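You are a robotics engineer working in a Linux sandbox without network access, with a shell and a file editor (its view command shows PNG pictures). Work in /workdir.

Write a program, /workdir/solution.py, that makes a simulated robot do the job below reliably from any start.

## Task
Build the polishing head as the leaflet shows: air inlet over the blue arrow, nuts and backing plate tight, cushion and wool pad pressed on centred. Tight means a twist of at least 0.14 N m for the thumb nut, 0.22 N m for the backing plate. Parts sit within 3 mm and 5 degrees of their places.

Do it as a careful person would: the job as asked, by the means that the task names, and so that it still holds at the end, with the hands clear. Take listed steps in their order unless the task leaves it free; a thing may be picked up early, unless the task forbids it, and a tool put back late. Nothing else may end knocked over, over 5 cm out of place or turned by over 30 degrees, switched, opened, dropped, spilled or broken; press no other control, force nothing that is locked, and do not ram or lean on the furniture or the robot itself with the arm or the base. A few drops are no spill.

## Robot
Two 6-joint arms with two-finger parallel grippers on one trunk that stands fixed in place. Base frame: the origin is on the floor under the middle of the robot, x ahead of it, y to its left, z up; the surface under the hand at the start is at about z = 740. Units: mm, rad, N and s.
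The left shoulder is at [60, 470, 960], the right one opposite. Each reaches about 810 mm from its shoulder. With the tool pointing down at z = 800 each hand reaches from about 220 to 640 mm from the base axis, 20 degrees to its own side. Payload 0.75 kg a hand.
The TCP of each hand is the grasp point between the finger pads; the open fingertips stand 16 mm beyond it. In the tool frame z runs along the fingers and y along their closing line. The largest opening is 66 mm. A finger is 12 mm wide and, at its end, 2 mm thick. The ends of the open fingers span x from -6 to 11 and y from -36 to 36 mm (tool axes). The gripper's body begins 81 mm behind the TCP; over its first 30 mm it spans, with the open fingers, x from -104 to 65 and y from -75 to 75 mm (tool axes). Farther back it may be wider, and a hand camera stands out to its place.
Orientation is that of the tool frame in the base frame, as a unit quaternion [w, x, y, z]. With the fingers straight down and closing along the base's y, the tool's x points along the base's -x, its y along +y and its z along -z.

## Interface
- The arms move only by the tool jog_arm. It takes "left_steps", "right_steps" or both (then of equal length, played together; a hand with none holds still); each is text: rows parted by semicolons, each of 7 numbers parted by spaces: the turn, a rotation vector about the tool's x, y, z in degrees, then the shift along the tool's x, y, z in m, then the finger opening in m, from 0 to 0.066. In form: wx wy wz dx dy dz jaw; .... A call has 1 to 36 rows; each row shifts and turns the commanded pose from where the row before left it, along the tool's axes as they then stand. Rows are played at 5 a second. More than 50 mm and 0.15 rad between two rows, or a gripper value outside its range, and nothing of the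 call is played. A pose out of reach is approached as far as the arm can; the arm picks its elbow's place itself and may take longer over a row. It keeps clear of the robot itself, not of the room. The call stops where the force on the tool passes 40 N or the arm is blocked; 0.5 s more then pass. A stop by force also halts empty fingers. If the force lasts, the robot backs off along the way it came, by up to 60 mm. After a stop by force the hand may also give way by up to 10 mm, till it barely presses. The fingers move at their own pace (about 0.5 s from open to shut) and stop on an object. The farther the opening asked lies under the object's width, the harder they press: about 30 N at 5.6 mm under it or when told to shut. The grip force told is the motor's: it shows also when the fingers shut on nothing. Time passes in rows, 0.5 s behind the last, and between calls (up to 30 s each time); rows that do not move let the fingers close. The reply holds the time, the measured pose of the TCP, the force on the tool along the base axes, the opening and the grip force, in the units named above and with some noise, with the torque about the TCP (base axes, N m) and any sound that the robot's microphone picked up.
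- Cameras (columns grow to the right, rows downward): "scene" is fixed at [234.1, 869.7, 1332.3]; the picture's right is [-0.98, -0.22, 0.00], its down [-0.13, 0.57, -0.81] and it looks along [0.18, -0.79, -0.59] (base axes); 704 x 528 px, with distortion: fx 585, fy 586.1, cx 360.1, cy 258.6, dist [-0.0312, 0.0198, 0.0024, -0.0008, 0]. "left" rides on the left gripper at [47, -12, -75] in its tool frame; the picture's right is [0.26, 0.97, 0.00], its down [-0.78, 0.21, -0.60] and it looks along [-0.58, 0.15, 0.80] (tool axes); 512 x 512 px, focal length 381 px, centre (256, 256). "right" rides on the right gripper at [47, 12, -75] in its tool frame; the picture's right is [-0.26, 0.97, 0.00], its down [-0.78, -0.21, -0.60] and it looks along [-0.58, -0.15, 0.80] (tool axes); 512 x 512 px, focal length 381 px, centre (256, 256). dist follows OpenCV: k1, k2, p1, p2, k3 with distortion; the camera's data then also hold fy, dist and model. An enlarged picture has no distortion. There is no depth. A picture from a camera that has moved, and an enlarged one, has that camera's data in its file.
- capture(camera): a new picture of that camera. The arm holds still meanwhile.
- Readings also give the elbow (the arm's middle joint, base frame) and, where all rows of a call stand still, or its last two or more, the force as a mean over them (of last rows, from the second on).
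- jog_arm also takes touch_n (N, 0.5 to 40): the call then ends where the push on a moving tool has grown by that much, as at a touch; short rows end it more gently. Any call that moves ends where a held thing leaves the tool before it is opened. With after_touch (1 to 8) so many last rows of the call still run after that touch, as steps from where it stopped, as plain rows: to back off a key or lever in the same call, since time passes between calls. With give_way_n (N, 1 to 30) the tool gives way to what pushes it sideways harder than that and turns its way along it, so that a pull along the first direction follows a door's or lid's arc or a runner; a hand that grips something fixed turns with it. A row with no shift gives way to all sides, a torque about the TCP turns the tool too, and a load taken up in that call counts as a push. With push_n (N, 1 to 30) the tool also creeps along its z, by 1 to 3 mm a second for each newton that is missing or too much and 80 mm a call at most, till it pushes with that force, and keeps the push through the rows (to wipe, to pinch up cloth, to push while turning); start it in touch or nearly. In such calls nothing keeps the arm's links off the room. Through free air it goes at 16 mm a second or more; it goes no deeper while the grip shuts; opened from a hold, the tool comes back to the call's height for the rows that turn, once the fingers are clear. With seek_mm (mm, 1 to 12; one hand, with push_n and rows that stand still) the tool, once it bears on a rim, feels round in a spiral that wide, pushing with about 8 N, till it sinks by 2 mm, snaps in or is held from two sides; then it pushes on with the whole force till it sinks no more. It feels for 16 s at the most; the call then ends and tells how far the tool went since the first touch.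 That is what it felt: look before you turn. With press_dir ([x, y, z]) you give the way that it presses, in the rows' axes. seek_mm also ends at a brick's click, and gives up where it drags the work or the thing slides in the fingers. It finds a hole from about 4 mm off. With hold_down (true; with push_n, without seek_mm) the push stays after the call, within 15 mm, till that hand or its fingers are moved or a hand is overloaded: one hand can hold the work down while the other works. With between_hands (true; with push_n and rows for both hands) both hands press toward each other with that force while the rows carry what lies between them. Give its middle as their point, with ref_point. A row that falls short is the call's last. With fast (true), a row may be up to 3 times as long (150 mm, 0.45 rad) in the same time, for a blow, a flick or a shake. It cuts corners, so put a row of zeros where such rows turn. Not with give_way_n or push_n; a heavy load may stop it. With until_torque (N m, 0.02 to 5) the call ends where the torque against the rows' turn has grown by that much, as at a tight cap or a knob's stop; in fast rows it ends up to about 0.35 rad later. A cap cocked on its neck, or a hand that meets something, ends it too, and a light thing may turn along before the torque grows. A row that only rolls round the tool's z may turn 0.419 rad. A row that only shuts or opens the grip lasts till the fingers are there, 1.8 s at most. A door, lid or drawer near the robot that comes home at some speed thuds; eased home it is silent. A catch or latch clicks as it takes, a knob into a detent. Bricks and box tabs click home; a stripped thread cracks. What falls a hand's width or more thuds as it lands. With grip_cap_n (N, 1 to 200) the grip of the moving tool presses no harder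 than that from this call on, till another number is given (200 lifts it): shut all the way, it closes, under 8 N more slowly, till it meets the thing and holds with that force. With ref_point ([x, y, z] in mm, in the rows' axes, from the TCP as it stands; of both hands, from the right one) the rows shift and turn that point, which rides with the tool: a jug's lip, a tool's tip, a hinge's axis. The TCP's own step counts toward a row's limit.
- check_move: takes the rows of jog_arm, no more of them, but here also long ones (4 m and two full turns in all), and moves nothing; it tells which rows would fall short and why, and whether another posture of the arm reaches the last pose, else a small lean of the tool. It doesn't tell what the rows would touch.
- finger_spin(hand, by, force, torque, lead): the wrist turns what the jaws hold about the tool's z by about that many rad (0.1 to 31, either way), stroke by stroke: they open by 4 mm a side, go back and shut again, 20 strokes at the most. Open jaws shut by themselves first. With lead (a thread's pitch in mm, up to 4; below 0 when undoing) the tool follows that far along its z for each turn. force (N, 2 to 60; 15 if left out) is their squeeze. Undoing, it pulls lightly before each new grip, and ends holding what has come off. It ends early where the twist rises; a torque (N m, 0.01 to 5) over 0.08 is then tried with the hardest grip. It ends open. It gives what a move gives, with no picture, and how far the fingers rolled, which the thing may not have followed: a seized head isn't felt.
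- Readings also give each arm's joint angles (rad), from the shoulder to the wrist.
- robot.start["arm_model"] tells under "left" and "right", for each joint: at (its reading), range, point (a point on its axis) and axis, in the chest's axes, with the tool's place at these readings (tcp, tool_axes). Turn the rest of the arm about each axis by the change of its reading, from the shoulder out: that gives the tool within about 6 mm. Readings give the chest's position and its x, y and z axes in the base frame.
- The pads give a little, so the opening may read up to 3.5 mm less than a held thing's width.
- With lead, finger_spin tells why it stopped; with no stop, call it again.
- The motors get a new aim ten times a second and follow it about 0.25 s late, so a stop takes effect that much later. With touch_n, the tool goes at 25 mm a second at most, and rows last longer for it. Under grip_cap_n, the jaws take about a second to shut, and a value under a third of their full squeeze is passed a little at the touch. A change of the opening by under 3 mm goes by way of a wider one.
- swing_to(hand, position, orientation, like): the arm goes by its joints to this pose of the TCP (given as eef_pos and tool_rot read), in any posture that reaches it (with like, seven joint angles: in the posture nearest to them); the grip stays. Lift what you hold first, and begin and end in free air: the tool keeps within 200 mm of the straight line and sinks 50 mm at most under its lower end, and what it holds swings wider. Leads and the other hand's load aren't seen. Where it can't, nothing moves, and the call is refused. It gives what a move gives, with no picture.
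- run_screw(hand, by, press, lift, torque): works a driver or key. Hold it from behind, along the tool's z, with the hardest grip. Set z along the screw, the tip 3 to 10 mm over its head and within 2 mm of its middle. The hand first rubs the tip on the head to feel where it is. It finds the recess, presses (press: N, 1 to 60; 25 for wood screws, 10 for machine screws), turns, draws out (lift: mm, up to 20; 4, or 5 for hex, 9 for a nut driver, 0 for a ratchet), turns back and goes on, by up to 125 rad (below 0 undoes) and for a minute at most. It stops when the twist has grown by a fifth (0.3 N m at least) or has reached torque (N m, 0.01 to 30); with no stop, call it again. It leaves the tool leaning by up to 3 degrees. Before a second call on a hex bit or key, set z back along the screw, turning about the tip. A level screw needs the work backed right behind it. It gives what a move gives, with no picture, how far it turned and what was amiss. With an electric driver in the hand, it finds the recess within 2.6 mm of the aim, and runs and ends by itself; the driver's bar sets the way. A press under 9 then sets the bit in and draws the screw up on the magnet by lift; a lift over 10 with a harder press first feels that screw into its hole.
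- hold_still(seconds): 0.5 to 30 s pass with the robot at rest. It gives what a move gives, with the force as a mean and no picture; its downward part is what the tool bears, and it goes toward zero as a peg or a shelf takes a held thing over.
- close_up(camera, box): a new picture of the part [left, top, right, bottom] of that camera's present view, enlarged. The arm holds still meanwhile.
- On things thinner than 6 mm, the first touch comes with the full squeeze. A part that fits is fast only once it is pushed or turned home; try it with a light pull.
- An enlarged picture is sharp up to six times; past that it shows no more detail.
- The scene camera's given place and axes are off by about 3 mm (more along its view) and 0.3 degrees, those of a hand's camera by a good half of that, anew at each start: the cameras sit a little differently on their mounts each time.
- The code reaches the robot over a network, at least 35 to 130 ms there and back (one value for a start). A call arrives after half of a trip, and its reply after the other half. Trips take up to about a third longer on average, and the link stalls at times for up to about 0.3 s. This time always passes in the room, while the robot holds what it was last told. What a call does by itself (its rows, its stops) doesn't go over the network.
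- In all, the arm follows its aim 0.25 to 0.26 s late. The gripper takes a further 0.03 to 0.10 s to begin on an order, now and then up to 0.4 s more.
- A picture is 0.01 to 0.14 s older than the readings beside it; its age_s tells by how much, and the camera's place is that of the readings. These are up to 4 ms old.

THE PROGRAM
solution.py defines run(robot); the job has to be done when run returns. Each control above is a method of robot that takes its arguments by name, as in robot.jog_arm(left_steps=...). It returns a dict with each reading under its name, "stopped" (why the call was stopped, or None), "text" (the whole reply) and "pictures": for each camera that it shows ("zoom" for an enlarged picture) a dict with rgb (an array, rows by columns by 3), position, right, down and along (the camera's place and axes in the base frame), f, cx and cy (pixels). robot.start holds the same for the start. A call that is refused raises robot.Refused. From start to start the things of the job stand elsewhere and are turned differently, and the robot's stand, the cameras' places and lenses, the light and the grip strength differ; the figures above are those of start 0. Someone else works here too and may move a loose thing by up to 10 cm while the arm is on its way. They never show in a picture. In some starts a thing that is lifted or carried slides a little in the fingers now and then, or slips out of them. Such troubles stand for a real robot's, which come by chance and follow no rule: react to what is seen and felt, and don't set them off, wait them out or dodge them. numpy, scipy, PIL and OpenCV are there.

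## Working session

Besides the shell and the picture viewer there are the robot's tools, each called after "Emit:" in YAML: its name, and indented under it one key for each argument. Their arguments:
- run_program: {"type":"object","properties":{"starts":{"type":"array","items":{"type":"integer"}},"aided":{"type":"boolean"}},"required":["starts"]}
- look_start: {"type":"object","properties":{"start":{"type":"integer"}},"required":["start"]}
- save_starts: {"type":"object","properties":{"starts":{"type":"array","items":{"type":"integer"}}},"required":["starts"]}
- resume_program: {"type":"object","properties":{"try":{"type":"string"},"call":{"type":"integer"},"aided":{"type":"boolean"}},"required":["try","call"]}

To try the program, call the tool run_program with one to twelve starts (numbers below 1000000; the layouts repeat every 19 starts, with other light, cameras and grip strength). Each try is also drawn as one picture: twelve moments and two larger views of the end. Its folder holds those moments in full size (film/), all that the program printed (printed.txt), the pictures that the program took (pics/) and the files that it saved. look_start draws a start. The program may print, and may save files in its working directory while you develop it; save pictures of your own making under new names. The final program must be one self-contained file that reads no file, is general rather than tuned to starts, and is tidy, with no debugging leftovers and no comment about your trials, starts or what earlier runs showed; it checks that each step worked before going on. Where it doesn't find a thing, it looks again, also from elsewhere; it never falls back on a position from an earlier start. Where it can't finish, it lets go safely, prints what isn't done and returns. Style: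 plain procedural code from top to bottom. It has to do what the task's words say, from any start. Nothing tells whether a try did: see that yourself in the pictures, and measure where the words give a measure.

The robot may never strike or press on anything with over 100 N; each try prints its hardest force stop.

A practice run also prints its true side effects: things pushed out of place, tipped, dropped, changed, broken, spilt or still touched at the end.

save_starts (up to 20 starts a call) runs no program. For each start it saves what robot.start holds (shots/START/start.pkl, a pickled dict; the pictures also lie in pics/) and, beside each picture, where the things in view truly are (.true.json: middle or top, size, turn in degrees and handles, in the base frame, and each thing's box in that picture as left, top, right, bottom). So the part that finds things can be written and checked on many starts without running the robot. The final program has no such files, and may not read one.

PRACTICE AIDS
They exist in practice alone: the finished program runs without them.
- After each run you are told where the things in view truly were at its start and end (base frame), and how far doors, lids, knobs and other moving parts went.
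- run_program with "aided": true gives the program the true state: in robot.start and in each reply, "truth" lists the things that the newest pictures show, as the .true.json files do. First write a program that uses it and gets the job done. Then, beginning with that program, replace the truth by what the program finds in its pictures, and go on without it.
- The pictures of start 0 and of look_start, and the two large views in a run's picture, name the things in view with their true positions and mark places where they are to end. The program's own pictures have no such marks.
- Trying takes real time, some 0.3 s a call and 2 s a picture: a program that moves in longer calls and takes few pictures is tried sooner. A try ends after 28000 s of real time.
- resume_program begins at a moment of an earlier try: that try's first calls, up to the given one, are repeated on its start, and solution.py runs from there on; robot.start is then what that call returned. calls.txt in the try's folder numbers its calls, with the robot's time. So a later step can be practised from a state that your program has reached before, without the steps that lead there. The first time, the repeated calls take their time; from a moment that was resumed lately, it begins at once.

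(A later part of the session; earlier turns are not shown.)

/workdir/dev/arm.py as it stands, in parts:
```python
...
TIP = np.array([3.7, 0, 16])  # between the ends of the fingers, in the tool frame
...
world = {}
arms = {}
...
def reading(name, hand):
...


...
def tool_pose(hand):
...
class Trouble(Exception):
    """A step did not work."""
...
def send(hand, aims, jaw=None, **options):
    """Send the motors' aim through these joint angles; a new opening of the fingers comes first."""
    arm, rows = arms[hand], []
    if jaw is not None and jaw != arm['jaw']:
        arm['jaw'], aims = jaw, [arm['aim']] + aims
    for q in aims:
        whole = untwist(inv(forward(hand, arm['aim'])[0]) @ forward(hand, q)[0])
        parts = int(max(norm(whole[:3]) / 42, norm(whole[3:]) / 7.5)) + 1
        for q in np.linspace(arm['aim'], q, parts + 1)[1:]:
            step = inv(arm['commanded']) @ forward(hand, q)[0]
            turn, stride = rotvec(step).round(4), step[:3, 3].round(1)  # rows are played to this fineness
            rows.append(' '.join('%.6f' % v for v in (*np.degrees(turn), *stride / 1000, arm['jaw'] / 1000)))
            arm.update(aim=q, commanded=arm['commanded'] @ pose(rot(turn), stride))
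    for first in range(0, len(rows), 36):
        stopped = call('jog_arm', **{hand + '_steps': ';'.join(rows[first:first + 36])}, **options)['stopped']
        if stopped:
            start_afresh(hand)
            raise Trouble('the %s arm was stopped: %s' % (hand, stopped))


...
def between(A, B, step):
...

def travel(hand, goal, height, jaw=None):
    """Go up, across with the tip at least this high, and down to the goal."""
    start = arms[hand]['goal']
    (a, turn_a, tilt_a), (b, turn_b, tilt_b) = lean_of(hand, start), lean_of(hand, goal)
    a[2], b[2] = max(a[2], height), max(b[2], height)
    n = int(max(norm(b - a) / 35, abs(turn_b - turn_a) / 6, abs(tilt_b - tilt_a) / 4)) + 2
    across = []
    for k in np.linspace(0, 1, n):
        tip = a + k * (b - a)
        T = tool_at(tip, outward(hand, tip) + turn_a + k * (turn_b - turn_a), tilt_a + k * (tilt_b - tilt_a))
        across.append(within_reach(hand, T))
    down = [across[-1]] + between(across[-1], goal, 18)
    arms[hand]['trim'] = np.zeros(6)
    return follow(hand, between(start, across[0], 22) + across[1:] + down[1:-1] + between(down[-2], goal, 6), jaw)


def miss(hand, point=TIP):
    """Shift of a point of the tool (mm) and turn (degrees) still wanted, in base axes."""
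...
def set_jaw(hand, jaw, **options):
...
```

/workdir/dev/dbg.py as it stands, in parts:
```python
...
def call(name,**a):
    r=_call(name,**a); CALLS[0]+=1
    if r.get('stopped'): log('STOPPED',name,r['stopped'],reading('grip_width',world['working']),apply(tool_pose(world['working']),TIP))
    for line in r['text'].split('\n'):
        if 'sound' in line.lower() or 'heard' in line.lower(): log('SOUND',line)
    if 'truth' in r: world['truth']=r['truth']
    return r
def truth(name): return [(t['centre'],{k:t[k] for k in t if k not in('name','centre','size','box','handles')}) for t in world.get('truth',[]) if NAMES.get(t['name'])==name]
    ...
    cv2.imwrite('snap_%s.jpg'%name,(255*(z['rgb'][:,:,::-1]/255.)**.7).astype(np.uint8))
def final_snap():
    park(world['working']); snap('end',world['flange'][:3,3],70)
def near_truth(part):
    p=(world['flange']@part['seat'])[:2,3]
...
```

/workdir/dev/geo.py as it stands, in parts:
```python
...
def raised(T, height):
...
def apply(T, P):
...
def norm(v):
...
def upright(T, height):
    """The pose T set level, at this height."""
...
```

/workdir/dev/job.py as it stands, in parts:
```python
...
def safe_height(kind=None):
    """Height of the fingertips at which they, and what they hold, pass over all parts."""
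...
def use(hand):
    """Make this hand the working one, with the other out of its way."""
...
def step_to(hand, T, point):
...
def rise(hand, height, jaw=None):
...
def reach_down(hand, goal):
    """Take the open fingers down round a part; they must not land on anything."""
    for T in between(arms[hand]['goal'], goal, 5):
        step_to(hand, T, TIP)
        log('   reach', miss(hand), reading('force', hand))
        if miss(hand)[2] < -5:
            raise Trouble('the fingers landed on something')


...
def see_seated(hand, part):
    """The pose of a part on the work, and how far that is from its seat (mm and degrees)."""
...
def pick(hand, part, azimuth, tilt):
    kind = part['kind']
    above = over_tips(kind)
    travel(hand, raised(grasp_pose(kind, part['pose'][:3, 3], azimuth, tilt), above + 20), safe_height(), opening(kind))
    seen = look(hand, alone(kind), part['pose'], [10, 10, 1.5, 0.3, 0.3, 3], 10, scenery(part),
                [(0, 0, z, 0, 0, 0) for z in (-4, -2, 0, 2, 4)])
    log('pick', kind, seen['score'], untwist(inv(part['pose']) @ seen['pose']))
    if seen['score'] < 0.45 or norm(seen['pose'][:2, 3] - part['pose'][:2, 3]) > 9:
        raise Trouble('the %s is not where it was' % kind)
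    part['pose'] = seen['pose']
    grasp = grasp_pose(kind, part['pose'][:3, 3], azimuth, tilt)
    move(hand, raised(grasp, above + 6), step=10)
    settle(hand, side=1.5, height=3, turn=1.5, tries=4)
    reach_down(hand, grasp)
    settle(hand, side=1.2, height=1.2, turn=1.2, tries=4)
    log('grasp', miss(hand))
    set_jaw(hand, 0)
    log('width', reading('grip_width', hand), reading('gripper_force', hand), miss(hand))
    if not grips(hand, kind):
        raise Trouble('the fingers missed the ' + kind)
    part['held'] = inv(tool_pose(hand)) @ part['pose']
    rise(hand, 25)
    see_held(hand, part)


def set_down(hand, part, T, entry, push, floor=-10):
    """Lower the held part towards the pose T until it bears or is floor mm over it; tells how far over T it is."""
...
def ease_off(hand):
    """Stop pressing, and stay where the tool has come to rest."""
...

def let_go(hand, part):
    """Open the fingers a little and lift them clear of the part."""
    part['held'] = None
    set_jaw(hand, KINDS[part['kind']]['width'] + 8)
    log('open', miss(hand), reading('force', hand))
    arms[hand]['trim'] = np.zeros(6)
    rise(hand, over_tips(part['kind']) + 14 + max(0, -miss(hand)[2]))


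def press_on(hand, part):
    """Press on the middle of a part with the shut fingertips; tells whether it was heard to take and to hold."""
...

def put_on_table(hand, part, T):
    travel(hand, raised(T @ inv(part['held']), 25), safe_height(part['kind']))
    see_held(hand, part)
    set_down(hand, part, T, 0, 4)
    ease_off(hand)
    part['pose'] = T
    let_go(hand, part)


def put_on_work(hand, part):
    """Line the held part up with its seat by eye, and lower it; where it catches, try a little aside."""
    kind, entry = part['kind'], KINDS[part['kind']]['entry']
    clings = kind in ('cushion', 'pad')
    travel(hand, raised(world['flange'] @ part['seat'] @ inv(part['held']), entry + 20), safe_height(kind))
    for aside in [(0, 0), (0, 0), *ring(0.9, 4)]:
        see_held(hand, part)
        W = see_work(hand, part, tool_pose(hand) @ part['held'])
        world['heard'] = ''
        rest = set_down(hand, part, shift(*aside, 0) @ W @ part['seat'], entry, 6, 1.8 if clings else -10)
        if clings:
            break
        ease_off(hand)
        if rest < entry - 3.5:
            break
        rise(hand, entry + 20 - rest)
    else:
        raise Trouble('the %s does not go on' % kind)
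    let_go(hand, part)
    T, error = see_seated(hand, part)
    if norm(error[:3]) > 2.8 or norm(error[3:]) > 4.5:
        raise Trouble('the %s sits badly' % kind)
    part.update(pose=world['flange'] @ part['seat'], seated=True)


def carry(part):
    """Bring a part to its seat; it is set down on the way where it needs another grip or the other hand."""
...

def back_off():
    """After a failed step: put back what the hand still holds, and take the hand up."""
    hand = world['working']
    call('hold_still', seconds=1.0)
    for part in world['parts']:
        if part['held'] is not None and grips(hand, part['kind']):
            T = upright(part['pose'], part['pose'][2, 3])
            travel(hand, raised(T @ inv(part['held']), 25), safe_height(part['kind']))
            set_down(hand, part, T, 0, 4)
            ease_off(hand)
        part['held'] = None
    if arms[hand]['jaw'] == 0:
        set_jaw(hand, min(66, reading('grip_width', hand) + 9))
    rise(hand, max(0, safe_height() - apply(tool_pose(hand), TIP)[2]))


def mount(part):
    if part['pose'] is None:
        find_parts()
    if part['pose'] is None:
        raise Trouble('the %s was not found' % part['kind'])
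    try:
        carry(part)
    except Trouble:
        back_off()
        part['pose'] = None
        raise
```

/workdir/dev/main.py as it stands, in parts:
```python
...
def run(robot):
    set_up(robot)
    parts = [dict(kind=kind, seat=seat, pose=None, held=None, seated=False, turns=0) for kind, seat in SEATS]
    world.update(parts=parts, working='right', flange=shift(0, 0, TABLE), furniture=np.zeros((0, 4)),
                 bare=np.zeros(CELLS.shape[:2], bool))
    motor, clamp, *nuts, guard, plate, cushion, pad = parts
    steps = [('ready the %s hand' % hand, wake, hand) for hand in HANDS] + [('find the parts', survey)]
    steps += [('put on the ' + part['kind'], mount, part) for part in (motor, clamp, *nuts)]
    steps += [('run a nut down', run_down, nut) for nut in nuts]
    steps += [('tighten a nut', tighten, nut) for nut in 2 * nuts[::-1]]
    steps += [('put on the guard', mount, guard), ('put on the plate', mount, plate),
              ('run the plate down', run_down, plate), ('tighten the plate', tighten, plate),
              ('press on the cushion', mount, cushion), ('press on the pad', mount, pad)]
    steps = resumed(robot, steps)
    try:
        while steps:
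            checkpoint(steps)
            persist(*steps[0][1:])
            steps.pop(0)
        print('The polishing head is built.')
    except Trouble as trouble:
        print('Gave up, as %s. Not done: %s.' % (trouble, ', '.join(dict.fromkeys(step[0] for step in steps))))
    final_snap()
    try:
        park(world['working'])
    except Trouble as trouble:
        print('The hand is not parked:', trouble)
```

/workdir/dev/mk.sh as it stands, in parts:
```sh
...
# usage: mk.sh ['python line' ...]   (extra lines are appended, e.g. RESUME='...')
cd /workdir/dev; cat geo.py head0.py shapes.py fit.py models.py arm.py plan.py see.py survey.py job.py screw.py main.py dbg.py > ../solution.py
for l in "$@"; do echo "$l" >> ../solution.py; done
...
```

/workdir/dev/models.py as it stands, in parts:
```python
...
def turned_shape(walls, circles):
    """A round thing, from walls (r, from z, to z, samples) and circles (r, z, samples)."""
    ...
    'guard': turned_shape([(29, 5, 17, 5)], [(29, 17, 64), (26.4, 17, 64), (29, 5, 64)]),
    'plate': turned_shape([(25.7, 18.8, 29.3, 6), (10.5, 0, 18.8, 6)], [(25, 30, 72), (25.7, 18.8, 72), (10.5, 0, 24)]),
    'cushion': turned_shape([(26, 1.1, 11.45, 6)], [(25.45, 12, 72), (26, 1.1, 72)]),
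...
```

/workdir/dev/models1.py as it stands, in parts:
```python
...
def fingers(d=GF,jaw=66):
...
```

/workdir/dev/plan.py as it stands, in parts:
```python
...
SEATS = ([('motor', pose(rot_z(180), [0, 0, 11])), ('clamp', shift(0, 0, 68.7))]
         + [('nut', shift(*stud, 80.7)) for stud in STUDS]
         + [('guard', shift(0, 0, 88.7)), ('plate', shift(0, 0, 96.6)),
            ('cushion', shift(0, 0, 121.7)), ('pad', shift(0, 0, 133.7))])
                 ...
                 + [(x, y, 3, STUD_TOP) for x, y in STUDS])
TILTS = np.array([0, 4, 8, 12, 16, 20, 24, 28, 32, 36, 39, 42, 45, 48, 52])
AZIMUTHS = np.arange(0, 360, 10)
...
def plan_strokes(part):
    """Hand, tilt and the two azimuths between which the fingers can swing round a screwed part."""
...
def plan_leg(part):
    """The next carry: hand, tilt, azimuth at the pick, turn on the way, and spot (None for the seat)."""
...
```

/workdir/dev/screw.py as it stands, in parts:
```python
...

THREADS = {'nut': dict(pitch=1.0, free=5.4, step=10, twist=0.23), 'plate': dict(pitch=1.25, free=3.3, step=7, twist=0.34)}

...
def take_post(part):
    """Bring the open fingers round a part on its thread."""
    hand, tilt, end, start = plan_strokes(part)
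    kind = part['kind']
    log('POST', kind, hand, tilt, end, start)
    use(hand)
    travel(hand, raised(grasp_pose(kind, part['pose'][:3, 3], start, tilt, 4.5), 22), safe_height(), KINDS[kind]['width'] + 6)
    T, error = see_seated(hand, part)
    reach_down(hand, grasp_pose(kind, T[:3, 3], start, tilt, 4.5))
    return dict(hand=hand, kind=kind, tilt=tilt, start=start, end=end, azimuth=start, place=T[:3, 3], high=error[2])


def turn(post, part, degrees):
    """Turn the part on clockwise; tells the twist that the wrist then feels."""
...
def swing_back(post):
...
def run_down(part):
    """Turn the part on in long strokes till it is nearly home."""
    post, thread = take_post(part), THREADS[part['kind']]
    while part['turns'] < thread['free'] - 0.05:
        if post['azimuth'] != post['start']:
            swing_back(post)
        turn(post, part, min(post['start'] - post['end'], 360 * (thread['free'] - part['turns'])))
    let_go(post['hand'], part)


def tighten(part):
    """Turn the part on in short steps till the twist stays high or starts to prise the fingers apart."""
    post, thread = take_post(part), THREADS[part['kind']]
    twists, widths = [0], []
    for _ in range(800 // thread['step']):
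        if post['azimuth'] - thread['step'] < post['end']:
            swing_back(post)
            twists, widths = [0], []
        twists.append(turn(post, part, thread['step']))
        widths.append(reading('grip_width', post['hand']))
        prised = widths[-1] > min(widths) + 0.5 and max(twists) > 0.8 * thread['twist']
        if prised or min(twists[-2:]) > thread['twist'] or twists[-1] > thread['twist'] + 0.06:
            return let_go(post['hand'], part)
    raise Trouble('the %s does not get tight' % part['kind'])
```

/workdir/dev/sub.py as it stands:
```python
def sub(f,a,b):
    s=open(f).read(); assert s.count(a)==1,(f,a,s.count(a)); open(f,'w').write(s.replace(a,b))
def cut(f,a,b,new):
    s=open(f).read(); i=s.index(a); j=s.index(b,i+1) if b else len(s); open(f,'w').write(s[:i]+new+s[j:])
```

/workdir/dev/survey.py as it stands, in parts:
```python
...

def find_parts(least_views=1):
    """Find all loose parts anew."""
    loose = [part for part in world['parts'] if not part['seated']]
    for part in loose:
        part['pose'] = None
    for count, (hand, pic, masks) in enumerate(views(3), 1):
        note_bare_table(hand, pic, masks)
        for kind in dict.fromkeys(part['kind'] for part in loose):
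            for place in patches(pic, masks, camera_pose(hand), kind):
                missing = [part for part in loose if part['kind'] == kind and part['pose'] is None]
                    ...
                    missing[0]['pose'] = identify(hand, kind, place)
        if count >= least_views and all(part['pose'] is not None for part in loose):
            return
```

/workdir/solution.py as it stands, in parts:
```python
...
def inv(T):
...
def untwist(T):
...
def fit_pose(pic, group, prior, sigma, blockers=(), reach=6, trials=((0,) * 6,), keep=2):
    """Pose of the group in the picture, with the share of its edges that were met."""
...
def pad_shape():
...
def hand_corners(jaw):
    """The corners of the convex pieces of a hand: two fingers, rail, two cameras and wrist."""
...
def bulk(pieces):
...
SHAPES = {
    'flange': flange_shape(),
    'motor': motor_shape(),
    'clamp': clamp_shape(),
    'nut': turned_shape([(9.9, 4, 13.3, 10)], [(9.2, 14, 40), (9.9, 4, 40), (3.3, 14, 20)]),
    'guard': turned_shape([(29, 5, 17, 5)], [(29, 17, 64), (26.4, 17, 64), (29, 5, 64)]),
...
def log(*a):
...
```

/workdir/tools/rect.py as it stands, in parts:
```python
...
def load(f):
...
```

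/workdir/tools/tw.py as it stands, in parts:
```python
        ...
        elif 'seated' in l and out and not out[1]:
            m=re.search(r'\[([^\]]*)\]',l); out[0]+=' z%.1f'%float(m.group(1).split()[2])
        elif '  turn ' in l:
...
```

```bash
cd /workdir/runs; grep -B4 "TROUBLE" 033_start7/log.txt | cut -c1-150; grep -h -B1 -E "^[0-9]+ seated" 029_*/log.txt | grep -c fit; python3 - <<'E'
import pickle,glob,numpy as np,collections
d=collections.defaultdict(list)
for f in glob.glob('/workdir/runs/029_*/fits.pkl'):
    for r in pickle.load(open(f,'rb')):
        d[(r['by'],r['group'][0][0],len(r['group']))].append(r['score'])
for k in sorted(d):
    if k[0]!='identify': print(k,len(d[k]),np.percentile(d[k],[0,10,50,100]).round(2))
E
```

```text
694    press -4.0 [-1.81  0.53 -6.81 -0.11  0.77  0.3 ] [-2.8, 0.8, 12.6]
694    press -6.0 [-1.71  0.66 -8.82  0.03  0.79  0.23] [-1.3, 1.1, 15.4]
     fit 7 call 596 0.59 n15 [-0.98 -0.41 -0.64 -0.05 -0.05  0.  ]
     fit 8 call 598 0.62 n14 [-0.75 -0.55 -0.15 -0.05 -0.03  0.  ]
702 TROUBLE the work is not where it was
--
798 open [-0.45 -0.26 -0.34  0.24  0.16 -0.37] [1.1, 1.7, -2.1]
799 LEG pad {'hand': 'left', 'tilt': np.int64(8), 'azimuth': np.int64(300), 'turn': np.int64(20), 'spot': None, 'cost': np.float64(3.144577451473379)}
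     fit 20 call 689 0.00 n96 [ 0.  0.  0.  0.  0. -0.]
816 pick pad 0.0 [ 0. -0.  0. -0.  0. -0.]
822 TROUBLE the pad is not where it was
54
('calibrate', 'flange', 1) 216 [0.63 0.66 0.7  0.81]
('pick', 'clamp', 1) 13 [0.   0.63 0.72 0.78]
('pick', 'cushion', 1) 12 [0.81 0.82 0.87 0.9 ]
('pick', 'guard', 1) 11 [0.93 0.95 0.96 0.96]
('pick', 'motor', 1) 13 [0.73 0.74 0.8  0.85]
('pick', 'nut', 1) 41 [0.   0.85 0.89 0.93]
('pick', 'pad', 1) 13 [0.   0.74 0.76 0.84]
('pick', 'plate', 1) 10 [0.59 0.61 0.63 0.81]
('see_held', 'clamp', 1) 20 [0.65 0.68 0.74 0.8 ]
('see_held', 'cushion', 1) 24 [0.88 0.92 0.93 0.96]
('see_held', 'guard', 1) 18 [0.91 0.92 0.94 0.97]
('see_held', 'motor', 1) 21 [0.45 0.69 0.77 0.83]
('see_held', 'nut', 1) 72 [0.3  0.85 0.92 0.97]
('see_held', 'pad', 1) 24 [0.73 0.74 0.78 0.81]
('see_held', 'plate', 1) 20 [0.68 0.69 0.72 0.77]
('see_seated', 'clamp', 1) 7 [0.67 0.68 0.69 0.74]
('see_seated', 'cushion', 1) 5 [0.91 0.91 0.91 0.94]
('see_seated', 'guard', 1) 5 [0.88 0.89 0.92 0.94]
('see_seated', 'motor', 1) 8 [0.73 0.75 0.78 0.85]
('see_seated', 'nut', 1) 19 [0.82 0.85 0.87 0.93]
('see_seated', 'pad', 1) 5 [0.75 0.76 0.81 0.82]
('see_seated', 'plate', 1) 5 [0.65 0.65 0.71 0.77]
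('see_work', 'flange', 1) 17 [0.63 0.65 0.7  0.76]
('see_work', 'flange', 2) 14 [0.58 0.63 0.69 0.73]
('see_work', 'flange', 3) 15 [0.58 0.6  0.65 0.78]
('see_work', 'flange', 4) 14 [0.55 0.56 0.62 0.65]
('see_work', 'flange', 5) 11 [0.51 0.53 0.56 0.6 ]
('see_work', 'flange', 6) 10 [0.55 0.56 0.6  0.63]
('see_work', 'flange', 7) 10 [0.54 0.56 0.65 0.83]
('see_work', 'flange', 8) 10 [0.43 0.44 0.62 0.76]
('see_work', 'flange', 9) 10 [0.55 0.57 0.62 0.74]
```

```bash
cd /workdir/dev; ls ../runs/029_start7/pics | tail -4; cat ../runs/029_start7/pics/677_zoom.json | head -c 600; cat > /tmp/pad.py <<'E'
import pickle,glob,numpy as np,sys,json,re
sys.path.insert(0,'/workdir')
import solution as S
from PIL import Image
np.set_printoptions(precision=2,suppress=True,linewidth=200)
cases=[]
for d in sorted(glob.glob('/workdir/runs/029_*')):
    calls={int(m[1]):int(m[2]) for m in re.finditer(r'fit (\d+) call (\d+)',open(d+'/log.txt').read())}
    for r in pickle.load(open(d+'/fits.pkl','rb')):
        if r['group'][0][0]==sys.argv[1] and r['by'] in('pick','see_seated','see_held') and r['score']>.5:
            f=d+'/pics/%03d_zoom'%calls[r['n']]; j=json.load(open(f+'.json'))
            cases.append((r,dict(rgb=np.array(Image.open(f+'.png').convert('RGB')),f=j['f'],cx=j['cx'],cy=j['cy'])))
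def shape(r,z,t):
    s=S.pad_shape(); s['rolls']=[(r,z,t)]; return s
for par in eval(sys.argv[2]):
    out={}
    for r,pic in cases:
        pic=dict(pic); g=[(shape(*par),r['group'][0][1])]
        bl=[(S.bulk(S.hand_corners(r['jaw'])[:2]) if k=='hand' else S.SHAPES[k],A) for k,A in r['blockers']]
        fit=S.fit_pose(pic,g,r['prior'],[5,5,5,2,2,2],bl,5)
        out.setdefault(r['by'],[]).append([fit['score'],*S.untwist(S.inv(r['prior']@g[0][1])@fit['pose']@g[0][1])[:3]])
    print(par,*['%s %s sd %s'%(k,np.mean(v,0),np.std(v,0)[1:]) for k,v in out.items()],sep='\n   ')
E
python3 /tmp/pad.py pad "[(21.5,9,15),(21,9,15),(20.5,9,16),(21.5,9,14)]"
```

```text
730_zoom.json
730_zoom.png
732_zoom.json
732_zoom.pngcat: ../runs/029_start7/pics/677_zoom.json: No such file or directory
Traceback (most recent call last):
  File "/tmp/pad.py", line 11, in <module>
    f=d+'/pics/%03d_zoom'%calls[r['n']]; j=json.load(open(f+'.json'))
                                                     ~~~~^^^^^^^^^^^
FileNotFoundError: [Errno 2] No such file or directory: '/workdir/runs/029_start10/pics/624_zoom.json'
```

```bash
cd /workdir/dev; ls ../runs/029_start7/pics | grep png | tr '\n' ' '; echo; grep -E "close_up|capture" ../runs/029_start7/calls.txt | awk '{printf "%s ",$1}'; cat ../runs/029_start7/pics/732_zoom.json | head -c 500
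```

```text
000_left.png 000_right.png 000_scene.png 014_left.png 029_right.png 032_right.png 034_zoom.png 038_right.png 040_zoom.png 042_zoom.png 046_right.png 049_right.png 055_left.png 057_zoom.png 059_zoom.png 063_zoom.png 065_zoom.png 069_zoom.png 072_zoom.png 077_zoom.png 080_zoom.png 084_zoom.png 088_zoom.png 091_zoom.png 097_zoom.png 099_zoom.png 103_zoom.png 106_zoom.png 110_zoom.png 113_zoom.png 117_zoom.png 120_zoom.png 124_zoom.png 127_right.png 129_zoom.png 132_zoom.png 134_zoom.png 136_zoom.png 138_zoom.png 140_zoom.png 143_right.png 146_zoom.png 148_zoom.png 150_zoom.png 153_right.png 155_zoom.png 159_right.png 161_zoom.png 163_zoom.png 168_left.png 170_zoom.png 172_zoom.png 175_left.png 179_left.png 181_zoom.png 184_left.png 188_zoom.png 204_zoom.png 208_zoom.png 211_zoom.png 238_zoom.png 240_zoom.png 244_zoom.png 257_zoom.png 261_zoom.png 263_zoom.png 293_zoom.png 295_zoom.png 300_zoom.png 315_zoom.png 318_zoom.png 338_zoom.png 348_zoom.png 351_zoom.png 353_zoom.png 374_zoom.png 376_zoom.png 381_zoom.png 390_zoom.png 394_zoom.png 416_zoom.png 425_zoom.png 428_zoom.png 430_zoom.png 448_zoom.png 450_zoom.png 453_zoom.png 466_zoom.png 469_zoom.png 471_zoom.png 497_zoom.png 499_zoom.png 502_zoom.png 513_zoom.png 516_zoom.png 518_zoom.png 547_zoom.png 549_zoom.png 552_zoom.png 567_zoom.png 570_zoom.png 572_zoom.png 595_zoom.png 597_zoom.png 600_zoom.png 609_zoom.png 612_zoom.png 614_zoom.png 633_zoom.png 635_zoom.png 639_zoom.png 654_zoom.png 657_zoom.png 676_zoom.png 683_left.png 685_zoom.png 688_zoom.png 704_zoom.png 708_zoom.png 710_zoom.png 728_zoom.png 730_zoom.png 732_zoom.png 
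11 22 25 27 30 32 34 37 40 44 46 48 51 53 56 59 62 65 68 71 74 78 80 83 86 89 92 95 98 101 104 106 108 110 112 114 116 119 121 123 125 128 130 133 135 137 141 143 145 148 151 153 156 159 174 178 180 206 208 211 224 227 229 258 260 264 278 281 299 309 312 314 334 336 340 349 352 373 382 385 387 404 406 409 421 424 426 451 453 456 467 470 472 500 502 505 519 522 524 546 548 551 560 563 565 583 585 589 603 606 624 631 633 636 652 655 657 675 677 679 {"position": [238.4, 361.7, 1711.4], "right": [-0.7828, -0.6223, 0.0], "down": [-0.5832, 0.7336, -0.3489], "along": [0.2171, -0.2731, -0.9372], "f": 2160.6, "cx": 467.3, "cy": 308.2, "age_s": 0.093}
```

```bash
cd /workdir/dev; python3 - <<'E'
from sub import *
sub('/tmp/pad.py',"""    for r in pickle.load""","""    shots=[int(l.split()[0]) for l in open(d+'/calls.txt') if 'close_up' in l or 'capture' in l]
    files=dict(zip(shots,sorted((f[:-4] for f in glob.glob(d+'/pics/*.png') if '/000_' not in f),key=lambda f:int(f.split('/')[-1].split('_')[0]))))
    for r in pickle.load""")
sub('/tmp/pad.py',"f=d+'/pics/%03d_zoom'%calls[r['n']]","f=files[calls[r['n']]]")
E
python3 /tmp/pad.py pad "[(21.5,9,15),(21,9,15),(20.5,9,16),(21.5,9,14)]"
```

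```text
(21.5, 9, 15)
   pick [ 0.81  0.43 -0.13 -1.64] sd [1.64 1.35 1.09]
   see_held [ 0.77  0.16 -0.18  0.22] sd [0.68 0.82 1.31]
   see_seated [ 0.79  0.69 -0.07 -0.51] sd [0.89 0.81 0.82]
(21, 9, 15)
   pick [ 0.81 -0.22  0.16  0.17] sd [1.43 0.89 1.  ]
   see_held [ 0.73 -0.49  0.07  1.46] sd [0.77 0.75 1.32]
   see_seated [ 0.79 -0.09  0.41  0.88] sd [0.62 0.34 0.79]
(20.5, 9, 16)
   pick [ 0.81 -0.23  0.16  0.07] sd [1.44 0.89 0.99]
   see_held [ 0.74 -0.46  0.04  1.27] sd [0.75 0.73 1.32]
   see_seated [ 0.79 -0.09  0.41  0.76] sd [0.61 0.34 0.77]
(21.5, 9, 14)
   pick [ 0.81 -0.21  0.15  0.28] sd [1.43 0.89 1.01]
   see_held [ 0.73 -0.52  0.08  1.64] sd [0.78 0.76 1.31]
   see_seated [ 0.79 -0.1   0.42  1.03] sd [0.62 0.34 0.79]
```

```bash
cd /workdir/dev; sed -i 's/(21.5, 9, 15)/(21.1, 9, 15)/' models.py; python3 - <<'E'
from sub import *
sub('/tmp/pad.py',"    s=S.pad_shape(); s['rolls']=[(r,z,t)]; return s","    return S.turned_shape([(r, z, 29.3, 6), (10.5, 0, 18.8, 6)], [(t, 30, 72), (r, z, 72), (10.5, 0, 24)])")
E
python3 /tmp/pad.py plate "[(25.7,18.8,25),(25.3,18.8,24.6),(25.7,18.8,24.6),(25.3,18.8,25),(25.3,17.8,24.6)]"; python3 ../tools/mont.py /tmp/m1.png 3 512 $(python3 -c "
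import pickle
print(*['../runs/029_start7/fit%03d.jpg'%r['n'] for r in pickle.load(open('../runs/029_start7/fits.pkl','rb')) if r['group'][0][0]=='plate' and r['by']!='identify'][1:4])")
```

```text
(25.7, 18.8, 25)
   pick [ 0.69 -0.45  0.13 -2.01] sd [1.95 0.96 1.12]
   see_held [0.72 0.35 0.18 0.18] sd [0.79 0.94 0.84]
   see_seated [ 0.7  -0.39  0.47 -0.42] sd [0.2  0.55 0.44]
(25.3, 18.8, 24.6)
   pick [ 0.67 -0.72  0.36 -1.  ] sd [1.79 1.13 1.4 ]
   see_held [ 0.72 -0.18  0.63  1.09] sd [0.87 1.07 0.82]
   see_seated [ 0.64 -0.86  0.64  0.55] sd [0.5  0.4  0.38]
(25.7, 18.8, 24.6)
   pick [ 0.7  -0.43  0.09 -1.59] sd [1.79 1.01 1.06]
   see_held [0.81 0.41 0.34 0.51] sd [0.8  0.91 0.89]
   see_seated [ 0.69 -0.47  0.16 -0.05] sd [0.17 0.3  0.41]
(25.3, 18.8, 25)
   pick [ 0.7  -0.52  0.08 -1.89] sd [1.75 0.96 1.16]
   see_held [ 0.74 -0.06  0.43  0.58] sd [0.89 0.92 0.87]
   see_seated [ 0.67 -0.5   0.24 -0.48] sd [0.62 0.21 0.66]
(25.3, 17.8, 24.6)
   pick [ 0.7  -0.46  0.05 -1.54] sd [1.73 0.94 1.3 ]
   see_held [0.75 0.4  0.23 0.48] sd [0.86 0.92 0.9 ]
   see_seated [ 0.7  -0.3  -0.11 -0.45] sd [0.39 0.31 0.6 ]
```

View /tmp/m1.png

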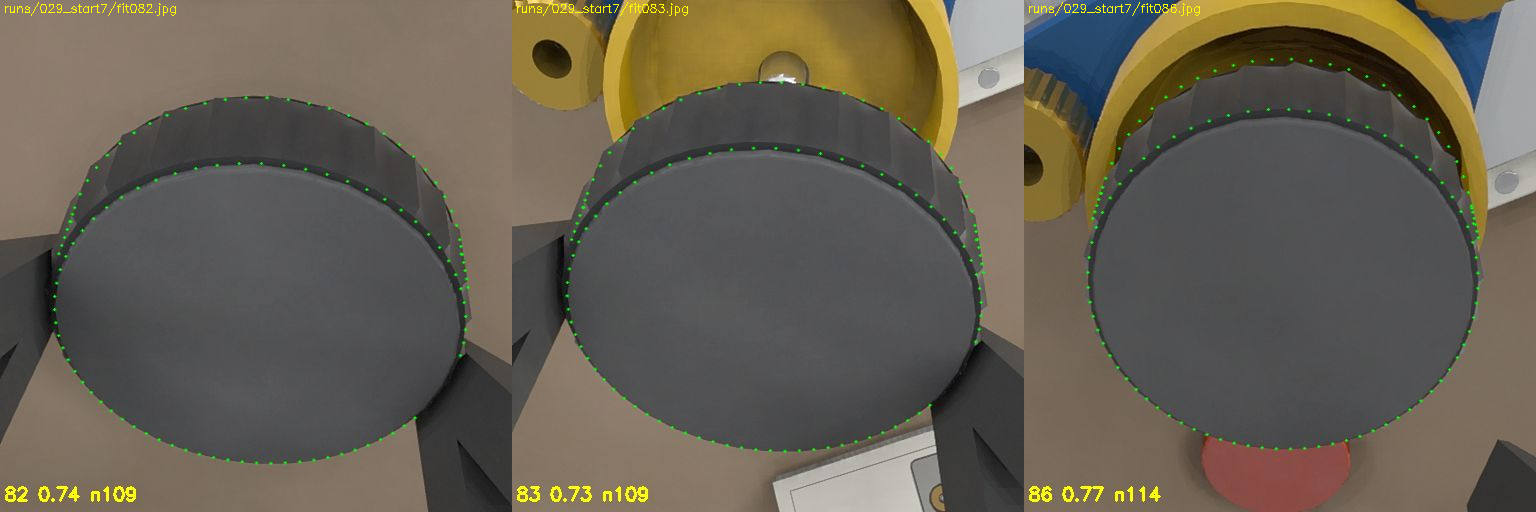

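```bash
cd /workdir/dev; cp -r ../dev ../dev_bak_0300; python3 - <<'E'
from sub import *
sub('models.py','[(25, 30, 72), (25.7','[(24.6, 30, 72), (25.7')
sub('plan.py','45, 48, 52])','45, 48, 52, 55])')
sub('arm.py','def travel(hand, goal, height, jaw=None):','def travel(hand, goal, height, jaw=None, pace=1.0):')
sub('arm.py','abs(tilt_b - tilt_a) / 4)) + 2','abs(tilt_b - tilt_a) / 4) / pace) + 2')
sub('arm.py','between(across[-1], goal, 18)','between(across[-1], goal, 18 * pace)')
sub('arm.py','between(start, across[0], 22)','between(start, across[0], 22 * pace)')
sub('job.py','''    for T in between(arms[hand]['goal'], goal, 5):
        step_to(hand, T, TIP)
        log('   reach', miss(hand), reading('force', hand))
        if miss(hand)[2] < -5:
            raise Trouble('the fingers landed on something')
''','''    for T in between(arms[hand]['goal'], goal, 4):
        step_to(hand, T, TIP)
        log('   reach', miss(hand), reading('force', hand))
        if miss(hand)[2] < -5.5 or miss(hand)[2] < -1.5 and reading('force', hand)[2] > 7:
            if T[2, 3] - miss(hand)[2] > goal[2, 3] + 5:
                raise Trouble('the fingers landed on something')
            ease_off(hand)
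            return rise(hand, 1)
''')
sub('job.py','''def put_on_table(hand, part, T):
    travel(hand, raised(T @ inv(part['held']), 25), safe_height(part['kind']))
''','''def bring_over(hand, part, T, height):
    """Carry the held part gently to this height over the pose T."""
    travel(hand, raised(T @ inv(part['held']), height), safe_height(part['kind']), pace=0.4)


def put_on_table(hand, part, T):
    bring_over(hand, part, T, 25)
''')
sub('job.py','''    travel(hand, raised(world['flange'] @ part['seat'] @ inv(part['held']), entry + 20), safe_height(kind))
''','''    bring_over(hand, part, world['flange'] @ part['seat'], entry + 20)
''')
sub('job.py','''    let_go(hand, part)
    T, error = see_seated(hand, part)
    if norm(error[:3]) > 2.8 or norm(error[3:]) > 4.5:
        raise Trouble('the %s sits badly' % kind)
    part.update(pose=world['flange'] @ part['seat'], seated=True)
''','''    let_go(hand, part)
    part['pose'], error = see_seated(hand, part)
    if norm(error[:2]) > 2.2 or abs(error[2]) > 3.5 or norm(error[3:]) > 4.5:
        raise Trouble('the %s sits badly' % kind)
    if clings and not press_on(hand, part):
        raise Trouble('the %s does not cling' % kind)
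    part.update(pose=world['flange'] @ part['seat'], seated=True)
''')
sub('job.py','''        raise Trouble('the %s is not where it was' % kind)
    part['pose'] = seen['pose']
''','''        part['pose'] = None
        raise Trouble('the %s is not where it was' % kind)
    part['pose'] = seen['pose']
''')
cut('job.py','def back_off():',None,'''def put_back(hand, part):
    """Set a held part down where it was picked up, however it lies in the fingers."""
    T = upright(part['pose'], part['pose'][2, 3])
    bring_over(hand, part, T, 35)
    set_down(hand, part, T, 18, 4)
    ease_off(hand)


def back_off():
    """After a failed step: put back what the hand still holds, and take the hand up."""
    hand = world['working']
    for _ in range(4):
        try:
            call('hold_still', seconds=1.0)
            for part in world['parts']:
                if part['held'] is not None:
                    if arms[hand]['jaw'] == 0 and reading('grip_width', hand) > 3:
                        put_back(hand, part)
                    part.update(held=None, pose=None)
            if arms[hand]['jaw'] == 0 and reading('grip_width', hand) > 3:
                set_jaw(hand, min(66, reading('grip_width', hand) + 9))
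            return rise(hand, max(0, safe_height() - apply(tool_pose(hand), TIP)[2]))
        except Trouble as trouble:
            print('While backing off:', trouble)


def mount(part):
    if part['pose'] is None:
        find_parts()
    if part['pose'] is None:
        raise Trouble('the %s was not found' % part['kind'])
    T, part['pose'] = part['pose'], part['pose']
    carry(part)
''')
sub('job.py',"    T, part['pose'] = part['pose'], part['pose']\n","")
sub('job.py','''    let_go(hand, part)
    part['pose'], error =''','''    let_go(hand, part)
    part['pose'] = None
    part['pose'], error =''')
sub('survey.py','''        if count >= least_views and all(part['pose'] is not None for part in loose):
            return
''','''        if count >= least_views and all(part['pose'] is not None for part in loose):
            break
    nuts = [part for part in loose if part['kind'] == 'nut']
    for nut, T in zip(nuts, sorted((nut['pose'] for nut in nuts), key=remoteness, reverse=True)):
        nut['pose'] = T
''')
sub('survey.py','''def find_parts(least_views=1):
    """Find all loose parts anew."""''','''def remoteness(T):
    return 0 if T is None else min(norm(T[:2, 3] - arm['shoulder'][:2]) for arm in arms.values())


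def find_parts(least_views=1):
    """Find all loose parts anew. The farthest nut is to go first, while the work is still low."""''')
# screwing
sub('screw.py',"twist=0.23)","twist=0.24)")
sub('screw.py','''    hand, tilt, end, start = plan_strokes(part)
''','''    hand, tilt, end, start = part['strokes'] = part['strokes'] or plan_strokes(part)
''')
sub('screw.py','''        turn(post, part, min(post['start'] - post['end'], 360 * (thread['free'] - part['turns'])))
''','''        part['idle'].append(turn(post, part, min(post['start'] - post['end'], 360 * (thread['free'] - part['turns']))))
''')
cut('screw.py','def tighten(part):',None,'''def tighten(part):
    """Turn the part on in short steps till the twist is high twice or starts to prise the fingers apart."""
    post, thread = take_post(part), THREADS[part['kind']]
    idle = np.clip(np.median(part['idle']), -0.1, 0.05)
    twists, widths = [0], []
    for _ in range(800 // thread['step']):
        if post['azimuth'] - thread['step'] < post['end']:
            swing_back(post)
            widths = []
        twists.append(turn(post, part, thread['step']) - idle)
        widths.append(reading('grip_width', post['hand']))
        prised = widths[-1] > min(widths) + 0.5 and max(twists[-2:]) > 0.8 * thread['twist']
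        if prised or min(twists[-1], max(twists[-4:-1])) > thread['twist'] or twists[-1] > thread['twist'] + 0.08:
            log('TIGHT', part['kind'], 'idle', idle, 'turns', part['turns'], np.array(twists[-6:]), prised)
            return let_go(post['hand'], part)
    raise Trouble('the %s does not get tight' % part['kind'])
''')
sub('main.py',"seated=False, turns=0) for kind, seat in SEATS]","seated=False, turns=0, strokes=None, idle=[])\n             for kind, seat in SEATS]")
sub('main.py',"""    final_snap()
    try:
        park""","""    try:
        final_snap()
        park""")
E
cat > x2.py <<'E'
def run_down(part): pass
def tighten(part): pass
SEATS[-2:]=[(k,raised(T,4.9)) for k,T in SEATS[-2:]]
_find_parts=find_parts
def find_parts(*a):
    _find_parts(*a)
    for p in world['parts']:
        if p['pose'] is None: log('MISSING',p['kind'],truth(p['kind']))
_views=views
def views(rounds): return _views(1 if any(p['pose'] is not None for p in world['parts']) or world.get('found') else rounds)
_mount=mount
def mount(part):
    world['found']=True
    if part['pose'] is None and part.get('tries',0)>=2: world['gone']=True; return
    part['tries']=part.get('tries',0)+1
    if world.get('gone'):
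        if part['pose'] is None: return
        leg=plan_leg(part); use(leg['hand']); log('LEG',part['kind'],leg)
        pick(leg['hand'],part,leg['azimuth'],leg['tilt']); put_on_table(leg['hand'],part,upright(part['pose'],part['pose'][2,3]))
    else: _mount(part)
E
python3 - <<'E'
from sub import *
sub('dbg.py',"reading('grip_width',world['working']),apply(tool_pose(world['working']),TIP))","'|',reading('grip_width',world['working']),apply(tool_pose(world['working']),TIP))")
sub('dbg.py',"r['stopped'],'|'","r['stopped'][:75],'|'")
E
cat > ../tools/ev.py <<'E'
import sys,re,glob
# events of a batch: python3 tools/ev.py 034
for f in sorted(glob.glob('/workdir/runs/%s_*/log.txt'%sys.argv[1]),key=lambda f:int(re.search(r'start(\d+)',f)[1])):
    out=[]; L=open(f).read().split('\n')
    for l in L:
        if re.search('STOPPED|MISSING|heard: (?!snap)|Traceback|Error|RIGHT',l): out.append(l[:170].replace('jog_arm stopped in ',''))
        elif 'TROUBLE' in l and 'was stopped' not in l: out.append(l[:90])
        elif re.match(r'\d+ held ',l):
            v=[float(x) for x in re.search(r'\[([^\]]*)\]',l)[1].split()]
            if max(map(abs,v[:3]))>3 or max(map(abs,v[3:5]))>4: out.append(l[:100])
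    print('==',f.split('/')[-2],'t',[l.split()[0] for l in L if l[:1].isdigit()][-1],'seated',sum(' seated ' in l for l in L),'snaps',sum('snap' in l for l in L))
    for o in out[:int(sys.argv[2]) if len(sys.argv)>2 else 10]: print('   ',re.sub(' +',' ',o))
E
./mk.sh "$(cat x2.py)"
```

```text
(no output)
```

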